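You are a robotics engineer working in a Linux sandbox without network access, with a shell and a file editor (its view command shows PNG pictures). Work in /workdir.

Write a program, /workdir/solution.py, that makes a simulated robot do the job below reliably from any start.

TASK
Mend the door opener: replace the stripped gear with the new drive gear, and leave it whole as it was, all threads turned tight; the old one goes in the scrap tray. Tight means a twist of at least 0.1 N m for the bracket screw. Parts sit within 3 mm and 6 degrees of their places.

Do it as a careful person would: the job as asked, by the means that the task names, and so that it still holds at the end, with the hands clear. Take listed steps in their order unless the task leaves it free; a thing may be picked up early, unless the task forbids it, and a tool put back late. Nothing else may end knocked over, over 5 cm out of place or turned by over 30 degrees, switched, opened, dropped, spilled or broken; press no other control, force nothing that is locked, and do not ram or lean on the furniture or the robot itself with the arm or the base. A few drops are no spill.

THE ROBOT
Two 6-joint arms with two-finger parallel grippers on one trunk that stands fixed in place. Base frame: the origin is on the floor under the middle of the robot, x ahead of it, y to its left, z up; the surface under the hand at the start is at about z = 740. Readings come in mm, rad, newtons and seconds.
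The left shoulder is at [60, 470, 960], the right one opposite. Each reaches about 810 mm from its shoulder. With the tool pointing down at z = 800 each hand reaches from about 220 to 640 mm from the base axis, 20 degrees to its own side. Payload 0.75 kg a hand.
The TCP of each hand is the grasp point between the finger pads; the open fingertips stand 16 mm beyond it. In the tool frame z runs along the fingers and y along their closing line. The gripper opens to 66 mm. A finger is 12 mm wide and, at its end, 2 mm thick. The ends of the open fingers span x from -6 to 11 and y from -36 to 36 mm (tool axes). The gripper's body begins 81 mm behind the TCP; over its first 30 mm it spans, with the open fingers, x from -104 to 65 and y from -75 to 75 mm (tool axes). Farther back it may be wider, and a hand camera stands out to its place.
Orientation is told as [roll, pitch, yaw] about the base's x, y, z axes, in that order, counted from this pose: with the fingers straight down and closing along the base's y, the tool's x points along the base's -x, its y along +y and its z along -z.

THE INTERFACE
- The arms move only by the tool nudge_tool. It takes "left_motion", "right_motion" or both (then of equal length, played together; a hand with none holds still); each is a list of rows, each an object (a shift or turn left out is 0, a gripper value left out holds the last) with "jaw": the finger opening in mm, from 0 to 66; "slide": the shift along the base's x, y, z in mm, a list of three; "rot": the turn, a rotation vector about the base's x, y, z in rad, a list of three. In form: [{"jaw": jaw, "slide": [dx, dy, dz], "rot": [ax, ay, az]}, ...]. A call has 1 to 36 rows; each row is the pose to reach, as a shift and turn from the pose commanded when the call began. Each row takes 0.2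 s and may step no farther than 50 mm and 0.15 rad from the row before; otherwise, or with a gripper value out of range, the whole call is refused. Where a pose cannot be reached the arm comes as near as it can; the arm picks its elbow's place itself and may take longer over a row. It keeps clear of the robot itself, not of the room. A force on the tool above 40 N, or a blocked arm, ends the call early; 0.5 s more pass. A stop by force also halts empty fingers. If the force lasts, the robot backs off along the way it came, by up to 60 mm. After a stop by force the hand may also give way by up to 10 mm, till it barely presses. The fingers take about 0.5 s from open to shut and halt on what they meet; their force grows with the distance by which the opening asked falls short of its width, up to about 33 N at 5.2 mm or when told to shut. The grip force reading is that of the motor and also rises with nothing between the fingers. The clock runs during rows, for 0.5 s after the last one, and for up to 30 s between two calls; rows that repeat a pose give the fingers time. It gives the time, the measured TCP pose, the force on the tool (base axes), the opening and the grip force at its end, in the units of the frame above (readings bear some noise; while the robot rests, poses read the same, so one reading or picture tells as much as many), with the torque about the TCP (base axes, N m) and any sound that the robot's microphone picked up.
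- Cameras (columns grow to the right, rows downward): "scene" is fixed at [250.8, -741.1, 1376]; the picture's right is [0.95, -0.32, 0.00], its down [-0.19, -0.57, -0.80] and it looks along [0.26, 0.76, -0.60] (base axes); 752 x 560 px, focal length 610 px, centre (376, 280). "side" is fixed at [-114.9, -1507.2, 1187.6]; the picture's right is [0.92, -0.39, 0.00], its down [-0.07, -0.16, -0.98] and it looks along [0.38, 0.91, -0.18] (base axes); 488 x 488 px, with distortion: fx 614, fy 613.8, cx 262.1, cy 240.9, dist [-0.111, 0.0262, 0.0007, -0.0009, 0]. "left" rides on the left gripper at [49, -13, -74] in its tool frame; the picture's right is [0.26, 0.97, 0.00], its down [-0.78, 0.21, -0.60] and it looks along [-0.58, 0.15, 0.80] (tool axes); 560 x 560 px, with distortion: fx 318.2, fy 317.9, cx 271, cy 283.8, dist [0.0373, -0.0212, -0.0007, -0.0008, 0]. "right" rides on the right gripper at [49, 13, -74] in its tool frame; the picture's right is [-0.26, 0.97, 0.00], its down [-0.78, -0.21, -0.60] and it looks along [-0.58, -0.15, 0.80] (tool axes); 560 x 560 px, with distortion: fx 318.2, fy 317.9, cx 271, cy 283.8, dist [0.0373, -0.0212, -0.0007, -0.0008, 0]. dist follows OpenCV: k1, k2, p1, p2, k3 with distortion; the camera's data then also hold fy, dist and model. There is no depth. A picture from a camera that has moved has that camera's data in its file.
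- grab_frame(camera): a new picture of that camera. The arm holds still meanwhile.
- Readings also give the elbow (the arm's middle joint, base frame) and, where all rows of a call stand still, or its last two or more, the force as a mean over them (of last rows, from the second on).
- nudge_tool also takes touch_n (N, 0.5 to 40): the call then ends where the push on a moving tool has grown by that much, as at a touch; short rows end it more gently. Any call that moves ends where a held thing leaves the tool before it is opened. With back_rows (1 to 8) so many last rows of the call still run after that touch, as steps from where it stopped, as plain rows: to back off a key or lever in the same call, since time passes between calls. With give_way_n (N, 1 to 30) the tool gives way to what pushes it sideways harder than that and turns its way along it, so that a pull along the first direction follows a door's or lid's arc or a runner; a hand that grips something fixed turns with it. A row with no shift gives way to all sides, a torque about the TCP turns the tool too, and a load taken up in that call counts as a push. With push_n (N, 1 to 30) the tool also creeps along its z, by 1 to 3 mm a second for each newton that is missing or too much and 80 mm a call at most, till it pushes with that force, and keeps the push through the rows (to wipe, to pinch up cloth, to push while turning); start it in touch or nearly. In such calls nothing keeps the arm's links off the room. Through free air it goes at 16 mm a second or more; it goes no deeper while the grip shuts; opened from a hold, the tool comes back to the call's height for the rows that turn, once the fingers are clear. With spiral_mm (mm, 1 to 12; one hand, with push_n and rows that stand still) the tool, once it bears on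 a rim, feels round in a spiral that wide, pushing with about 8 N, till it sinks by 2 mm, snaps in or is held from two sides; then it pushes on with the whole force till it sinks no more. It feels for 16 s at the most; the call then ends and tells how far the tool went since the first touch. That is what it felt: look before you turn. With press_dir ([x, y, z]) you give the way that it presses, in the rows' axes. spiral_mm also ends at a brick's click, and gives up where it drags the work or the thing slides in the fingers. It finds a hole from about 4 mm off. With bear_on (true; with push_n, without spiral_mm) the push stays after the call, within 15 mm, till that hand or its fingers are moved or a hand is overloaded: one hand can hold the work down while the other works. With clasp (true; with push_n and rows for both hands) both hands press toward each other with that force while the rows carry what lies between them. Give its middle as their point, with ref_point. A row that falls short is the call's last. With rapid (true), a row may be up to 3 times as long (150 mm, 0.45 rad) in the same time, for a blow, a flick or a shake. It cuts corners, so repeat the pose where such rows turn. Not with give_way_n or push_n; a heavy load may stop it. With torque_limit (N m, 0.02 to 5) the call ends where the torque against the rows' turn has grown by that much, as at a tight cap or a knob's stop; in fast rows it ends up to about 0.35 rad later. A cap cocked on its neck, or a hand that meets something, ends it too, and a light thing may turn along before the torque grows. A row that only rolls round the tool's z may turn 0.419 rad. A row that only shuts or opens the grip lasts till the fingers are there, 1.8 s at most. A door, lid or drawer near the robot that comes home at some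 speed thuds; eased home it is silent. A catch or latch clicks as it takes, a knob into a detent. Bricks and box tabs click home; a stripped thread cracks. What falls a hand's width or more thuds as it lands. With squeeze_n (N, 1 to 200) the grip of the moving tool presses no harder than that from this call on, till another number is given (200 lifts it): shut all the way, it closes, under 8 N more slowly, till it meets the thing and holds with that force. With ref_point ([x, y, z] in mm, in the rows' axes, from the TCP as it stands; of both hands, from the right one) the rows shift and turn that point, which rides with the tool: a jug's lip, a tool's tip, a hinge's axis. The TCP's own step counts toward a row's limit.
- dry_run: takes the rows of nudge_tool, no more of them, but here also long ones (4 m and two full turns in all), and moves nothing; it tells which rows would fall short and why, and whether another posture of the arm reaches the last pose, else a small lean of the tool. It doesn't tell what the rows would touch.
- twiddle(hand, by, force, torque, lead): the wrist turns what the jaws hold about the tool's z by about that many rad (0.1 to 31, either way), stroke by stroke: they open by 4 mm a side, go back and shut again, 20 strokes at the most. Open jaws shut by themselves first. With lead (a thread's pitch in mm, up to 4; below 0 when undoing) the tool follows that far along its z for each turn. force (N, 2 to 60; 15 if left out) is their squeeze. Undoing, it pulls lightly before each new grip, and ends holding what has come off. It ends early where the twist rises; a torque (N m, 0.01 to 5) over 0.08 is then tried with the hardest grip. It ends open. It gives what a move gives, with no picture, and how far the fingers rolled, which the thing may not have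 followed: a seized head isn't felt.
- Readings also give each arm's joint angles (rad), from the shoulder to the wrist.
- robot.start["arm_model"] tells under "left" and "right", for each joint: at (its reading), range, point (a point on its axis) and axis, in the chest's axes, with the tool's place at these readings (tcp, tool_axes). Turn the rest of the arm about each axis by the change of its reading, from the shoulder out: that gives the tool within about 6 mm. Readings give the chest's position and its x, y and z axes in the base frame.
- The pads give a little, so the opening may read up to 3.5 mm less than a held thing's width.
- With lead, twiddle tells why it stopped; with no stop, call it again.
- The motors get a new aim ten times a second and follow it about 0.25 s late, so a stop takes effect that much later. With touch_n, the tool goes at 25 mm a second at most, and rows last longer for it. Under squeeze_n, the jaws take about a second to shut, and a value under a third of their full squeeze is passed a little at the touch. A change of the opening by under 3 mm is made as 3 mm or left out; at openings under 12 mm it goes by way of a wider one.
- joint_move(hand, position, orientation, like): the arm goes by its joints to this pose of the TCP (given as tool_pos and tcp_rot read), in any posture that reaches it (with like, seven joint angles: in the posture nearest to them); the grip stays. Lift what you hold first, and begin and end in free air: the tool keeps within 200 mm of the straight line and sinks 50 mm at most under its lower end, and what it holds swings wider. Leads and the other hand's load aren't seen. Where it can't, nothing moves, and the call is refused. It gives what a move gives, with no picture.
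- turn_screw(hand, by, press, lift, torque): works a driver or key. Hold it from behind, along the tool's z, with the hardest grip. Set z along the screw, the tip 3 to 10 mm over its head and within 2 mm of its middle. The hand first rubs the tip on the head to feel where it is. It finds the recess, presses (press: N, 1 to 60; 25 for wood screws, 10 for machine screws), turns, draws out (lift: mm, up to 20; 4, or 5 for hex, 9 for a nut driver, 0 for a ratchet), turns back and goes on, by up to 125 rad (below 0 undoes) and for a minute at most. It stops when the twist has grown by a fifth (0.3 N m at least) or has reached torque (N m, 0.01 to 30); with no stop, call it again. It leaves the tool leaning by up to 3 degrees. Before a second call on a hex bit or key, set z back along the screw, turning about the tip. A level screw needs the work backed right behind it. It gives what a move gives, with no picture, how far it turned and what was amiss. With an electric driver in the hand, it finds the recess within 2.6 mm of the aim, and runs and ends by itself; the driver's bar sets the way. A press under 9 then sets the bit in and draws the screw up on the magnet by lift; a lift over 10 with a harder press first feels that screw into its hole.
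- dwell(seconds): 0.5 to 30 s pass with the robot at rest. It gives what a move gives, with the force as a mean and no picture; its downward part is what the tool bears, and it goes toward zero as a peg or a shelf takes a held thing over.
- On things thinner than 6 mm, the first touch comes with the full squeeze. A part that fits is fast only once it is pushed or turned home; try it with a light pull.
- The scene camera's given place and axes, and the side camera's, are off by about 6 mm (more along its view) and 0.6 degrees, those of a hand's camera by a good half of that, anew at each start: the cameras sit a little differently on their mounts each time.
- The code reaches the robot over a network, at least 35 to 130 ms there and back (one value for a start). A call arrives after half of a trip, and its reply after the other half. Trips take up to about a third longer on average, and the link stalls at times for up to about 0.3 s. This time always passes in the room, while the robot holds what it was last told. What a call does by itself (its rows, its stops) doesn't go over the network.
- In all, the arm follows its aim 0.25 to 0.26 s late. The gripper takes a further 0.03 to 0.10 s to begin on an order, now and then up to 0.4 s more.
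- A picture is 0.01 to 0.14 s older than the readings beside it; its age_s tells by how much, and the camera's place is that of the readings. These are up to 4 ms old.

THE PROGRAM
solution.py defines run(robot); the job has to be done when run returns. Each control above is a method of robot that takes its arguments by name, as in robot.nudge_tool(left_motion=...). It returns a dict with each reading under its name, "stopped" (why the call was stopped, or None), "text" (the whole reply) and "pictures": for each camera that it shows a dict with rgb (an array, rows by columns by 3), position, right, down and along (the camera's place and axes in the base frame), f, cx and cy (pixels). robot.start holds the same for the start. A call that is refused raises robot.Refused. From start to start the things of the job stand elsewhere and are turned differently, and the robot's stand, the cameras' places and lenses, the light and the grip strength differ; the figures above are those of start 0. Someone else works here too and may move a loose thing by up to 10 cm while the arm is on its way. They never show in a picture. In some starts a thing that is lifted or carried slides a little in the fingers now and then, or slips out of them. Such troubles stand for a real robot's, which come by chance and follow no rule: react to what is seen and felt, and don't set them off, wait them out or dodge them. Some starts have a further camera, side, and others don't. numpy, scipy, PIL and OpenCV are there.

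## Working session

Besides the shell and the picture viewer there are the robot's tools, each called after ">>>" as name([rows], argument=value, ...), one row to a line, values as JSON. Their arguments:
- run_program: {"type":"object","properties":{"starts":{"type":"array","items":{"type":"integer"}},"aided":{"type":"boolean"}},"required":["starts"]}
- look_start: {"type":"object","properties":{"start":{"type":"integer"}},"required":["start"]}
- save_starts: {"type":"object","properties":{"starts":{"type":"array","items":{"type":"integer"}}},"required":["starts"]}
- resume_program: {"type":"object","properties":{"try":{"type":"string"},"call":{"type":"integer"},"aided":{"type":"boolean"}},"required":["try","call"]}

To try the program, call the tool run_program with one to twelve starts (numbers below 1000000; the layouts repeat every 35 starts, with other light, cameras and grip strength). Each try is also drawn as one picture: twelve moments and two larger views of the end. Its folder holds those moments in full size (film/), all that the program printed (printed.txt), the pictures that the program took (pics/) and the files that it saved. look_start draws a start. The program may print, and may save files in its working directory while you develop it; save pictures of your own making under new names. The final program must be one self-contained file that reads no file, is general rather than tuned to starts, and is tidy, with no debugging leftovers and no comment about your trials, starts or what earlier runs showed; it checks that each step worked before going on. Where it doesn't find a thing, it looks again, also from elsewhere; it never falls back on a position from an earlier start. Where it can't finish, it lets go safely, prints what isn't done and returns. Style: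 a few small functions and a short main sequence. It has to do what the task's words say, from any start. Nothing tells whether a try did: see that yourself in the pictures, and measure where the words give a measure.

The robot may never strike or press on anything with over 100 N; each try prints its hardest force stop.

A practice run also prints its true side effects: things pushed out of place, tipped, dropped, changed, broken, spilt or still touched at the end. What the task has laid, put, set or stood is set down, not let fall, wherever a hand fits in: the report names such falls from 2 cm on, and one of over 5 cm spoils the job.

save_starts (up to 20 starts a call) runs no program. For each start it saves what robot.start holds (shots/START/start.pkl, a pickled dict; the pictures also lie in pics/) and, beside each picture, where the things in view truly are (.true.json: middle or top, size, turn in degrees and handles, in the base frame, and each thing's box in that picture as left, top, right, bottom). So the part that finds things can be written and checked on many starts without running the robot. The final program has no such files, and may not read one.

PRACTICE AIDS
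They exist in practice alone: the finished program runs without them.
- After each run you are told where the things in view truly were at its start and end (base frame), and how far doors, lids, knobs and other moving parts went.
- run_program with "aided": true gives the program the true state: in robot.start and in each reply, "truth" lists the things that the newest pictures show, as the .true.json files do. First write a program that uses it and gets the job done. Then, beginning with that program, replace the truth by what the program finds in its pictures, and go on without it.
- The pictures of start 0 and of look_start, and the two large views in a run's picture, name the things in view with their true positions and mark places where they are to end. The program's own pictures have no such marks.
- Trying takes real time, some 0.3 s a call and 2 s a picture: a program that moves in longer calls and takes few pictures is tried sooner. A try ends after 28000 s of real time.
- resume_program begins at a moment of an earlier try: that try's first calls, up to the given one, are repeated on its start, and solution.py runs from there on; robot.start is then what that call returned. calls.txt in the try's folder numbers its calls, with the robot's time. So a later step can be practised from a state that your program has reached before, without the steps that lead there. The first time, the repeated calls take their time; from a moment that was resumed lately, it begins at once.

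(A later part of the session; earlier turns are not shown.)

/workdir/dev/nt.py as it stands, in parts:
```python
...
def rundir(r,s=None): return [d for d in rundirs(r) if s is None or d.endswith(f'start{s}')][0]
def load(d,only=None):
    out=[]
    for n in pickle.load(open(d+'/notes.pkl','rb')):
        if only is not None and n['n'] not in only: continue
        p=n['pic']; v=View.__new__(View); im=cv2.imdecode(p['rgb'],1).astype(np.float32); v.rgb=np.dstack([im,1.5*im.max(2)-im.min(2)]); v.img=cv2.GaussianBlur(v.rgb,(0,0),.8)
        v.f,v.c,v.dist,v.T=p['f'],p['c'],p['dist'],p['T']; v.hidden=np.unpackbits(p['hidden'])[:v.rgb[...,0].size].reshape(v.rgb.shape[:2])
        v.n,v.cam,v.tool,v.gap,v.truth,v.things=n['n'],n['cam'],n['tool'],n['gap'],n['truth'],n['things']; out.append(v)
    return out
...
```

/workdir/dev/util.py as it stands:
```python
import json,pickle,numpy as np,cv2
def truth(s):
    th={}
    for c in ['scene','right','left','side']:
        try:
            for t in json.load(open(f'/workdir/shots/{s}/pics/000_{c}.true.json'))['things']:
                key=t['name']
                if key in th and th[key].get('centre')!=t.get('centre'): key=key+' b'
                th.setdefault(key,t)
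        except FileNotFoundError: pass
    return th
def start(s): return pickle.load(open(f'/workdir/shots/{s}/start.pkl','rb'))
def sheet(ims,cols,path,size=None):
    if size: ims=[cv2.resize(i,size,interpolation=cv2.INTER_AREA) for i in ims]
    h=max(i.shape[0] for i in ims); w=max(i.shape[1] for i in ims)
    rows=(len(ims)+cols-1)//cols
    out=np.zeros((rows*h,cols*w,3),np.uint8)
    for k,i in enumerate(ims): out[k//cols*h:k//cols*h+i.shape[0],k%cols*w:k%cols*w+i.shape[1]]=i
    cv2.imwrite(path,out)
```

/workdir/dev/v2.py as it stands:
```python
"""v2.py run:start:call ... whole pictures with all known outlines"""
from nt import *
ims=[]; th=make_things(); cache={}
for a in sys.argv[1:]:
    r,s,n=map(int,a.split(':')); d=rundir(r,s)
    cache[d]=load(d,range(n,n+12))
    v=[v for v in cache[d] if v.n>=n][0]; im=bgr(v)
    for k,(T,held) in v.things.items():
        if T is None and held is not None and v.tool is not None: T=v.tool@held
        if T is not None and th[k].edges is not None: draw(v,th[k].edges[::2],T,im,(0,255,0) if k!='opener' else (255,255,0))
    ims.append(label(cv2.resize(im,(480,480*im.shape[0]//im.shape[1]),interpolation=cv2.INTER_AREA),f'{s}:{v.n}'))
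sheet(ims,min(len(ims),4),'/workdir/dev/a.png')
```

```bash
cd /workdir/dev; for s in 397 404; do sed -n '/## 11/,/## 14/p' ../runs/083_start$s/say.txt | grep -E " tip |cross|pinched|lifted|locate|collar" | cut -c1-130 | head -24; echo; done; python3 v2.py 83:397:852 83:397:861 83:397:892 83:398:726
```

```text
 712  1169   locate right [0. 0. 0.] [-0. -0.  0.] 0.00 [2.88 1.74 3.46]
 712  1169    * cross screwdriver [341.0, -289.0, 848.0] -120.00 86
 716  1180 pinched [ 0.36 -0.24 -0.15] 25.5 [-2.9 -1.7  0. ]
 717  1184 lifted [-0.8   0.15 85.16] 26.2 [ 0.7  0.7 -4.6]
 720  1189   locate right [-0.49 -0.28  0.56] [-0.14 -0.09  0.05] 0.67 [0.64 0.58 0.48]
 723  1191   locate right [-0.16  0.06 -0.17] [-0.01 -0.01  0.  ] 0.61 [0.5  0.48 0.38]
 723  1191 collar 0.15 [ 56.96   0.   119.85]
 723  1191 tip [ 56.92  -2.05 119.85] [355.61   9.87 834.51]
 723  1191    * cross screwdriver [356.0, -4.0, 930.0] -64.00 88
 770  1254   locate right [0.07 0.11 0.22] [-0.03 -0.03 -0.03] 0.72 [0.47 0.46 0.4 ]
 773  1257   locate right [-0.14  0.27  0.03] [ 0.03 -0.03 -0.02] 0.60 [0.4  0.45 0.37]
 773  1257 collar 0.17 [ 67.62  -2.05 113.81]
 812  1312   locate right [ 0.1  -0.14 -0.06] [-0.05 -0.02 -0.02] 0.67 [0.43 0.5  0.42]
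 815  1314   locate right [-0.09  0.14  0.14] [ 0.   -0.03 -0.  ] 0.62 [0.42 0.51 0.37]
 815  1314 collar 0.18 [ 68.58  -2.05 113.2 ]
 822  1324   locate right [-0.05 -0.22  0.31] [ 0.05 -0.    0.01] 0.66 [0.68 0.65 0.79]
 852  1368   locate right [-0.67  7.   10.63] [ 2.09 -0.12  0.04] 0.68 [2.52 2.23 3.43]
 855  1372   locate right [0. 0. 0.] [-0. -0.  0.] 0.00 [2.6  2.23 3.44]
 855  1372 collar 0.19 [ 74.52  -2.05 109.12]
 858  1374   locate right [-0.89 -0.04  0.45] [-0.09 -0.05  0.22] 0.61 [2.46 2.13 3.04]
 861  1377   locate right [0. 0. 0.] [-0. -0. -0.] 0.00 [2.54 2.16 3.06]
 861  1377 collar 0.19 [ 75.23  -2.05 108.59]
 885  1433   locate right [  9.29  -1.51 -10.75] [-1.25 -1.13 -0.54] 0.88 [1.44 1.28 0.92]
 889  1441   locate right [-1.13 -1.41 -3.18] [-0.29  0.31 -0.18] 0.98 [2.71 2.46 3.04]

 743  1283   locate right [ 1.46 -1.73  1.58] [-0.1  -0.15 -0.17] 0.95 [0.95 0.95 1.41]
 743  1283    * cross screwdriver [447.0, -215.0, 848.0] -94.00 86
 746  1292 pinched [ 0.68 -0.57 -0.92] 22.7 [1.1 0.6 4.8]
 747  1296 lifted [-2.28 -1.19 83.44] 23.8 [ 1.4  0.  -4.4]
 750  1302   locate right [-0.53  1.36 -0.84] [ 0.13  0.12 -0.04] 0.73 [0.52 0.49 0.45]
 753  1305   locate right [-0.4   0.    0.01] [-0.02  0.08  0.06] 0.84 [0.44 0.41 0.36]
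 753  1305 collar 0.13 [ 56.64   0.   119.15]
 753  1305 tip [ 56.01   2.46 119.44] [451.36 -11.06 831.84]
 753  1305    * cross screwdriver [449.0, -5.0, 925.0] 63.00 88
 798  1375   locate right [0.23 0.09 0.42] [ 0.05 -0.06 -0.05] 0.65 [0.45 0.44 0.37]
 801  1378   locate right [-0.15  0.17 -0.3 ] [-0.03  0.01  0.04] 0.77 [0.37 0.39 0.34]
 801  1378 collar 0.16 [ 65.83   2.46 114.01]
 801  1378 tip [ 58.72   1.8  118.07] [455.7  -14.06 837.84]
 801  1378    * cross screwdriver [451.0, -7.0, 937.0] 17.00 86
 825  1419   locate right [ 0.16 -0.01 -0.  ] [ 0.   -0.02 -0.01] 0.64 [0.41 0.43 0.37]
 828  1421   locate right [-0.17  0.1  -0.13] [-0.02  0.03  0.02] 0.71 [0.35 0.38 0.35]
 828  1421 collar 0.16 [ 59.88   1.8  117.45]
 828  1421 tip [ 60.21   0.8  117.29] [456.18  -9.65 840.11]
 828  1421    * cross screwdriver [451.0, -5.0, 940.0] 32.00 86
 834  1430   locate right [-0.29 -0.09 -0.11] [0.01 0.03 0.  ] 0.65 [0.38 0.45 0.5 ]
 866  1479   locate right [ 0.2  -0.2   0.13] [-0.01 -0.   -0.02] 0.60 [0.4  0.43 0.39]
 869  1482   locate right [0.12 0.05 0.06] [ 0.01 -0.03 -0.01] 0.70 [0.36 0.38 0.35]
 869  1482 collar 0.16 [ 60.72   0.8  117.01]
 869  1482 tip [ 61.64   0.72 116.5 ] [458.55  -7.64 842.55]
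```

View /workdir/dev/a.png

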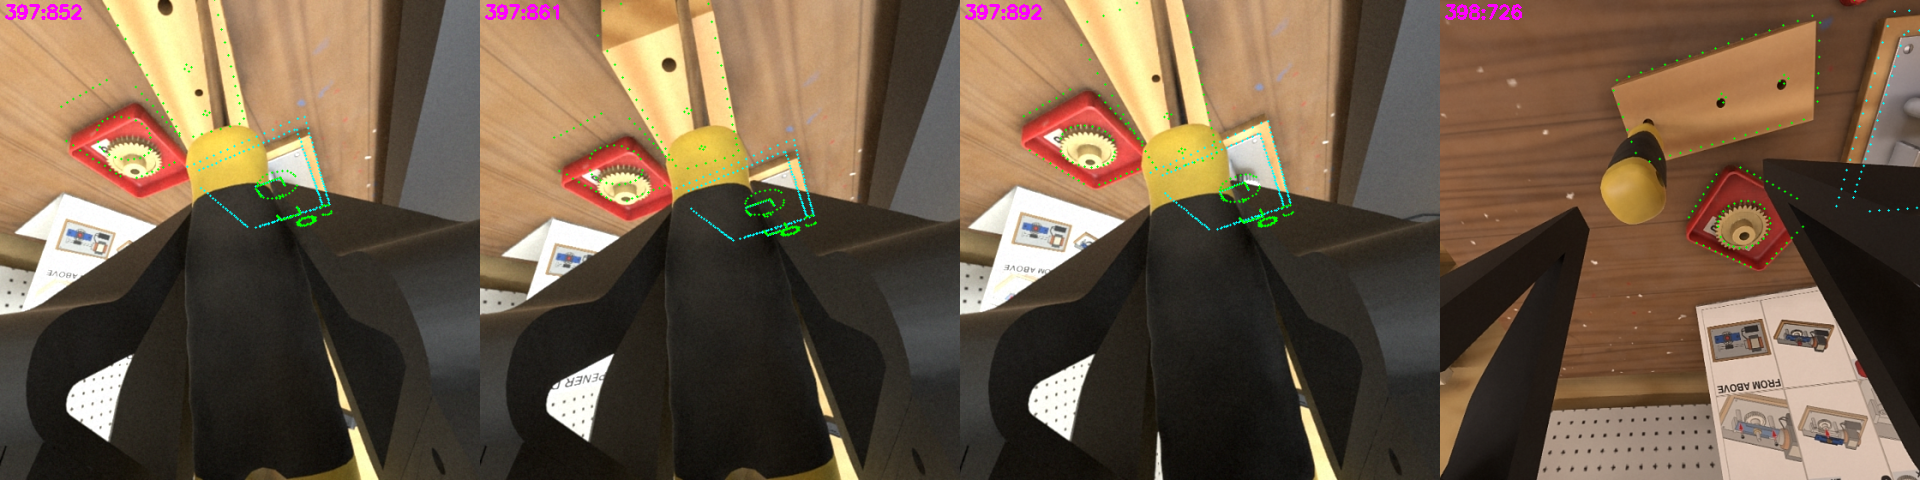

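```bash
cd /workdir/dev; python3 v2.py 83:397:723 83:397:773 83:404:753 83:404:801; python3 - <<'E'
from nt import *
v=load(rundir(83,398),{726})[0]; print(v.rgb[195:255:12,200:260:12,:3].astype(int).reshape(-1,3).tolist()); print(v.rgb[80:160:30,280:400:40,:3].astype(int).reshape(-1,3).tolist(), v.rgb[100,100,:3])
E
```

```text
[[176, 137, 60], [192, 150, 61], [185, 142, 58], [149, 108, 39], [129, 90, 37], [205, 161, 69], [200, 155, 74], [200, 155, 71], [176, 133, 52], [131, 91, 29], [211, 167, 95], [211, 168, 102], [190, 147, 71], [170, 128, 47], [146, 104, 36], [206, 161, 77], [191, 148, 66], [185, 142, 60], [167, 127, 50], [141, 102, 38], [199, 153, 64], [187, 144, 60], [174, 132, 55], [163, 123, 53], [149, 109, 46]]
[[185, 132, 88], [179, 126, 82], [179, 126, 82], [167, 115, 72], [176, 122, 76], [174, 122, 78], [179, 127, 80], [185, 134, 84], [181, 129, 81]] [134.  93.  65.]
```

View /workdir/dev/a.png

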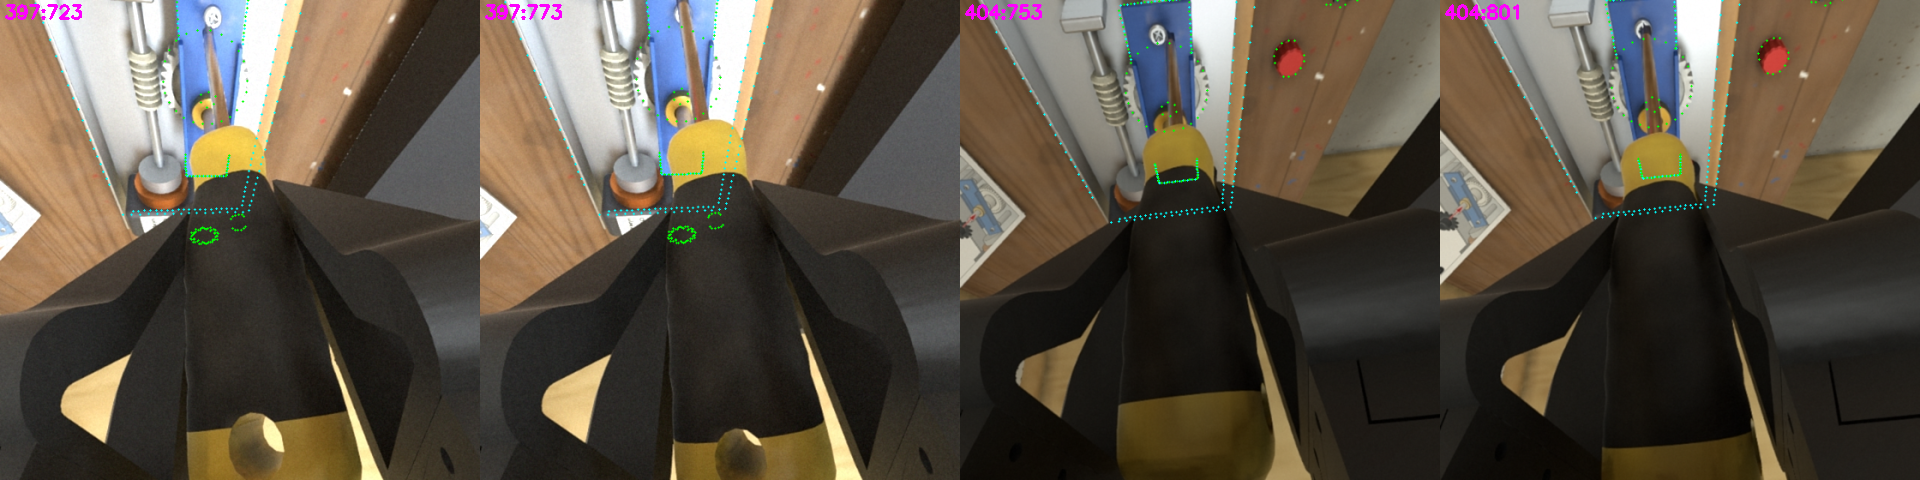

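```bash
cd /workdir/dev; wc -l p/*; cat p/a_vision.py
```

```text
  310 p/a_vision.py
  100 p/b_things.py
  350 p/c_arm.py
  135 p/d_bench.py
   75 p/e_move.py
  195 p/f_carry.py
   77 p/g_screws.py
  186 p/h_driver.py
  116 p/harness.py
   68 p/y_main.py
   23 p/z_run.py
 1635 total
"""Replace the stripped drive gear of the door opener.

Lengths are in mm, angles in rad, poses are 4 x 4 matrices in the base frame.
"""
import copy
import itertools

import cv2
import numpy as np
from numpy.linalg import inv, norm
from scipy.ndimage import maximum_filter1d
from scipy.spatial.transform import Rotation

TABLE = 740
UP = np.array([0., 0, 1])
DOWN = np.diag([-1., 1., -1.])


class Failed(Exception):
    """A step did not work."""


class Missed(Failed):
    """An attempt went wrong in a way that another one may mend."""


class Stuck(Missed):
    """A part does not come off the shaft."""


# ---------------------------------------------------------------- poses

def turn(v):
    return Rotation.from_rotvec(v).as_matrix()


def turn_of(R):
    return Rotation.from_matrix(R).as_rotvec()


def pose(p=(0, 0, 0), R=np.eye(3)):
    T = np.eye(4)
    T[:3, :3], T[:3, 3] = R, p
    return T


def apply(T, P):
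    return np.asarray(P, float) @ T[:3, :3].T + T[:3, 3]


def gap_to(A, B):
    """The shift and turn that take pose A to pose B."""
    return np.r_[B[:3, 3] - A[:3, 3], turn_of(B[:3, :3] @ A[:3, :3].T)]


def moved(T, d):
    return pose(T[:3, 3] + d[:3], turn(d[3:]) @ T[:3, :3])


def about(p, v):
    """The turn v about the point p."""
    return pose(p, turn(v)) @ pose(-p)


def raised(T, dz):
    return pose(UP * dz) @ T


def heading(v):
    return np.arctan2(v[1], v[0])


def lean(T):
    return np.arccos(min(abs(T[2, 2]), 1))


def level(p, yaw=0.):
    return pose(p, turn(UP * yaw))


def flat(T):
    return level(T[:3, 3], heading(T[:, 0]))


def spun(T, yaw):
    """The pose T turned about its own axis to face that way."""
    return T @ level((0, 0, 0), heading(T[:3, :2].T @ [np.cos(yaw), np.sin(yaw), 0]))


def pointing(yaw, tilt=0.):
    """Axes of a hand that points down, tilted toward the heading yaw."""
    return turn(UP * yaw) @ turn([0, -tilt, 0]) @ DOWN


def first(option):
    return option[0]


def spread(*sigma):
    return np.diag(np.square(np.array(sigma, float)))


# ---------------------------------------------------------------- pictures

MAP = np.stack(np.meshgrid(np.arange(150, 800, 2.), np.arange(-700, 700, 2.)), -1)


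class View:
    """A picture (red, green, blue, and how far it is from dark grey) with the pose of its camera."""

    def __init__(self, picture, T=None):
        rgb = np.asarray(picture['rgb'], np.float32)
        self.rgb = np.dstack([rgb, 1.5 * rgb.max(2) - rgb.min(2)])
        self.img = cv2.GaussianBlur(self.rgb, (0, 0), .8)
        self.f = np.array([picture['f'], picture.get('fy', picture['f'])])
        self.c = np.array([picture['cx'], picture['cy']]) - .5
        self.dist = np.array(picture.get('dist', np.zeros(5)), float)
        axes = turn(turn_of(np.array([picture['right'], picture['down'], picture['along']]).T))
        self.T = pose(picture['position'], axes) if T is None else T
        self.hidden = np.zeros(self.rgb.shape[:2], np.uint8)

    def coarser(self, p, grain):
        """This view with pixels of at least grain mm at the point p."""
        size = min(round(len(self.rgb) * norm(p - self.T[:3, 3]) / self.f[0] / grain), len(self.rgb))
        view, k = copy.copy(self), size / len(self.rgb)
        view.rgb, view.hidden = (cv2.resize(a, None, fx=k, fy=k, interpolation=cv2.INTER_AREA)
                                 for a in (self.rgb, self.hidden))
        view.img, view.f, view.c = cv2.GaussianBlur(view.rgb, (0, 0), 1.), self.f * k, (self.c + .5) * k - .5
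        return view

    def project(self, P):
        q = (P - self.T[:3, 3]) @ self.T[:3, :3]
        x, y = np.moveaxis(q[..., :2] / np.maximum(q[..., 2:], 1.), -1, 0)
        k1, k2, p1, p2, _ = self.dist
        r = np.minimum(x * x + y * y, 2.)
        g = 1 + k1 * r + k2 * r * r
        return self.c + self.f * np.stack([x * g + 2 * p1 * x * y + p2 * (r + 2 * x * x),
                                           y * g + 2 * p2 * x * y + p1 * (r + 2 * y * y)], -1)

    def ray(self, u):
        K = np.array([[self.f[0], 0, self.c[0]], [0, self.f[1], self.c[1]], [0, 0, 1]])
        d = self.T[:3, :3] @ np.r_[cv2.undistortPoints(np.array([[u]], float), K, self.dist).ravel(), 1]
        return d / norm(d)

    def colour(self, u):
        m = np.asarray(u, np.float32)
        return cv2.remap(self.img, m[..., 0], m[..., 1], cv2.INTER_LINEAR, borderMode=cv2.BORDER_REPLICATE)

    def shows(self, u):
        h, w = self.hidden.shape
        x, y = np.clip(u[..., 0], 0, w - 1).astype(int), np.clip(u[..., 1], 0, h - 1).astype(int)
        return (x > 2) & (x < w - 3) & (y > 2) & (y < h - 3) & (self.hidden[y, x] == 0)

    def without(self, P):
        """This view with all that lies behind the points P left out."""
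        view, hull = copy.copy(self), cv2.convexHull(np.clip(self.project(P), -3000, 3000).astype(np.int32))
        view.hidden = cv2.polylines(cv2.fillConvexPoly(self.hidden.copy(), hull, 1), [hull], True, 1, 9)
        return view

    def plan(self, z):
        """Red, green and blue on the map's cells at the height z; zero where nothing is seen."""
        u = self.project(np.dstack([MAP, np.full(MAP.shape[:2], z)]))
        return np.moveaxis(self.colour(u)[..., :3] * self.shows(u)[..., None], -1, 0)

    def patches(self, colour, z, size, bridge=6):
        """Level poses of the patches of a colour that measure about size at the height z."""
        mask = cv2.morphologyEx(colour(*self.plan(z)).astype(np.uint8), cv2.MORPH_OPEN, np.ones((3, 3)))
        mask = cv2.morphologyEx(mask, cv2.MORPH_CLOSE, np.ones((bridge // 2, bridge // 2)))
        for contour in cv2.findContours(mask, cv2.RETR_EXTERNAL, cv2.CHAIN_APPROX_SIMPLE)[0]:
            middle, sides, angle = cv2.minAreaRect(MAP[contour[:, 0, 1], contour[:, 0, 0]].astype(np.float32))
            ratio = np.sort(sides) / np.sort(size)
            if ratio.min() > .55 and ratio.max() < 1.9:
                yield level([*middle, z], np.radians(angle + 90 * (sides[0] > sides[1])))


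def red(r, g, b):
    return r > 2.1 * g + 5


def blue(r, g, b):
    return b > 1.25 * r + 8


def yellow(r, g, b):
    return (g > .76 * r) & (b < np.where(g > .9 * r, .72, .55) * g) & (r > 80)


def brown(r, g, b):
    return (r > 1.15 * g) & (r < 1.9 * g) & (g > 1.1 * b) & (r > 35)


def white(r, g, b):
    return (b > .55 * r) & (b > 1.7 * np.median(b[brown(r, g, b)]))


def grey(r, g, b):
    return (r < 1.25 * b) & (b < 1.25 * r) & ~white(r, g, b)


# ---------------------------------------------------------------- outlines
# One row for each sample of an edge: point, tangent, outward direction, the colour that the inside
# has more of, and the height of the wall below the edge.

BLUE, RED, WOOD, PALE = np.array([[-1, 0, 1, 0], [1, -1, 0, 0], [.8, .4, -.7, 0], [.7, .5, -.4, 0]])
WHITE, LIGHT, DARK = np.array([[0, .3, .7, 0], [.33, .33, .33, 0], [0, 0, 0, -1]])


def line(a, b, out, cue, wall=0., step=5.):
    a, b = np.array(a, float), np.array(b, float)
    n = max(2, int(norm(b - a) / step))
    return np.hstack([a + np.outer((np.arange(n) + .5) / n, b - a),
                      np.tile(np.r_[(b - a) / norm(b - a), out, cue, wall], (n, 1))])


def ring(r, z, cue, wall=0., n=24, at=(0, 0)):
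    a = np.arange(n) * 2 * np.pi / n
    out = np.stack([np.cos(a), np.sin(a), 0 * a], 1)
    return np.hstack([out * r + [*at, z], np.cross(UP, out), out, np.tile(np.r_[cue, wall], (n, 1))])


def turned(*profile):
    """Points on a round body, from pairs of radius and height."""
    return np.vstack([ring(r, z, LIGHT, n=12)[:, :3] for r, z in profile])


def oblong(x, y, z, cue, wall=0., corner=0., step=5.):
    return np.vstack([line((s * x, corner - y, z), (s * x, y - corner, z), (s, 0, 0), cue, wall, step) for s in (-1, 1)]
                     + [line((corner - x, s * y, z), (x - corner, s * y, z), (0, s, 0), cue, wall, step) for s in (-1, 1)])


def toothed(root, tip, count, z, cue, wall):
    a = (np.arange(count)[:, None] + [-.375, -.15, .15, .375]).ravel() * 2 * np.pi / count
    P = np.c_[np.c_[np.cos(a), np.sin(a)] * np.tile([root, tip, tip, root], count)[:, None], np.full(len(a), z)]
    return np.vstack([line(p, q, np.cross(q - p, UP) / norm(q - p), cue, wall) for p, q in zip(P, np.roll(P, -1, 0))])


def placed(E, T):
    return np.hstack([apply(T, E[:, :3]), E[:, 3:6] @ T[:3, :3].T, E[:, 6:9] @ T[:3, :3].T, E[:, 9:]])


def lay(view, E, T):
    """The points of the outline E that bound it in this view, their pixels and outward normals."""
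    P = E[:, :3].copy()
    P[:, 2] -= E[:, 13] * (np.sum((apply(inv(T), view.T[:3, 3]) - P) * E[:, 6:9], 1) > 0)
    u, along, out = (view.project(apply(T, P + d)) for d in (0, E[:, 3:6] * .1, E[:, 6:9] * .1))
    n = (along - u)[:, ::-1] * [1, -1]
    return P, u, n * (np.sign(np.sum(n * (out - u), 1)) / (norm(n, axis=1) + 1e-9))[:, None]


def match(view, E, u, n, reach, least):
    """How far along its normal each sample meets a fitting edge, and how clear that is."""
    d = np.arange(-reach - 2, reach + 2.01, .5)
    probe = u[:, None] + d[:, None] * n[:, None]
    side = (n[:, ::-1] * [1, -1])[:, None]
    c = sum(np.einsum('ndk,nk->nd', view.colour(probe + k * side), E[:, 9:13]) for k in (-1.5, 0, 1.5)) / 3
    s = (c[:, :-6] - c[:, 6:]) * view.shows(probe[:, 3:-3])
    a, b, c, d = s[:, :-2], s[:, 1:-1], s[:, 2:], d[4:-4]
    peak = (b >= a) & (b >= c) & (a > 0) & (c > 0) & (b > least)
    best = np.arange(len(s)), np.argmax(peak * b * np.exp(-.35 * (d / reach) ** 2), 1)
    a, b, c = a[best], b[best], c[best]
    return d[best[1]] + .25 * (a - c) / np.minimum(a - 2 * b + c, -1e-6), peak[best] * np.minimum(b / (3 * least), 1)


def fit(view, E, expected, pivot, doubt, guess=None, reaches=(10, 7, 5, 3, 2, 2), least=7):
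    """Fit an outline's pose to a view. Gives the pose, the share that matches, and the doubt left."""
    T = expected if guess is None else guess
    local, prior = apply(inv(expected), pivot), inv(doubt)
    for reach in reaches:
        P, u, n = lay(view, E, T)
        seen = view.shows(u)
        if seen.sum() < max(6, .15 * len(E)):
            return expected, 0., doubt
        P, u, n = P[seen], u[seen], n[seen]
        off, w = match(view, E[seen], u, n, reach, least)
        goal = u + off[:, None] * n
        for scale in (reach / 2, reach / 3, reach / 4):
            X, c = apply(T, P), apply(T, local)
            u = view.project(X)
            r = np.sum((goal - u) * n, 1)
            g = np.stack([np.sum((view.project(X + e * .1) - u) * n, 1) * 10 for e in np.eye(3)], 1)
            J, W = np.hstack([g, np.cross(X - c, g)]), .5 * w / (1 + (r / max(scale, .6)) ** 2) ** 2
            H = J.T @ (J * W[:, None]) + prior
            d = np.linalg.solve(H, J.T @ (W * r) - prior @ np.r_[c - pivot, gap_to(expected, T)[3:]])
            T = pose(d[:3]) @ about(c, d[3:]) @ T
    return T, np.average((w > 0) & (abs(r) < 1.2), weights=1 / (((n @ n.T) ** 8).sum(1) + 10)), inv(H)


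def sweep(view, E, T, span, step=3, count=3):
    """The likeliest poses among those that T gives when it is swung about the camera."""
    _, u, n = lay(view, E, T)
    seen = view.shows(u)
    if seen.sum() < 6:
        return [T]
    g = np.arange(-span, span + 1, step)
    shifts = np.stack(np.meshgrid(g, g), -1).reshape(-1, 1, 2)
    at = u + shifts
    s = np.einsum('snk,nk->sn', view.colour(at - 4 * n) - view.colour(at + 4 * n), E[:, 9:13])
    score = (np.clip(s, -15, 40) * view.shows(at) / (((n @ n.T) ** 8 * seen).sum(1) + 10)).sum(1)
    middle, eye, poses = u[seen].mean(0), view.T[:3, 3], []
    for _ in range(count):
        best = shifts[np.argmax(score), 0]
        score[norm(shifts[:, 0] - best, axis=1) < 9] = -np.inf
        poses.append(about(eye, np.cross(view.ray(middle), view.ray(middle + best))) @ T)
    return poses


def best_fit(fits):
    return max(fits, key=lambda f: f[1], default=(None, 0.))
```

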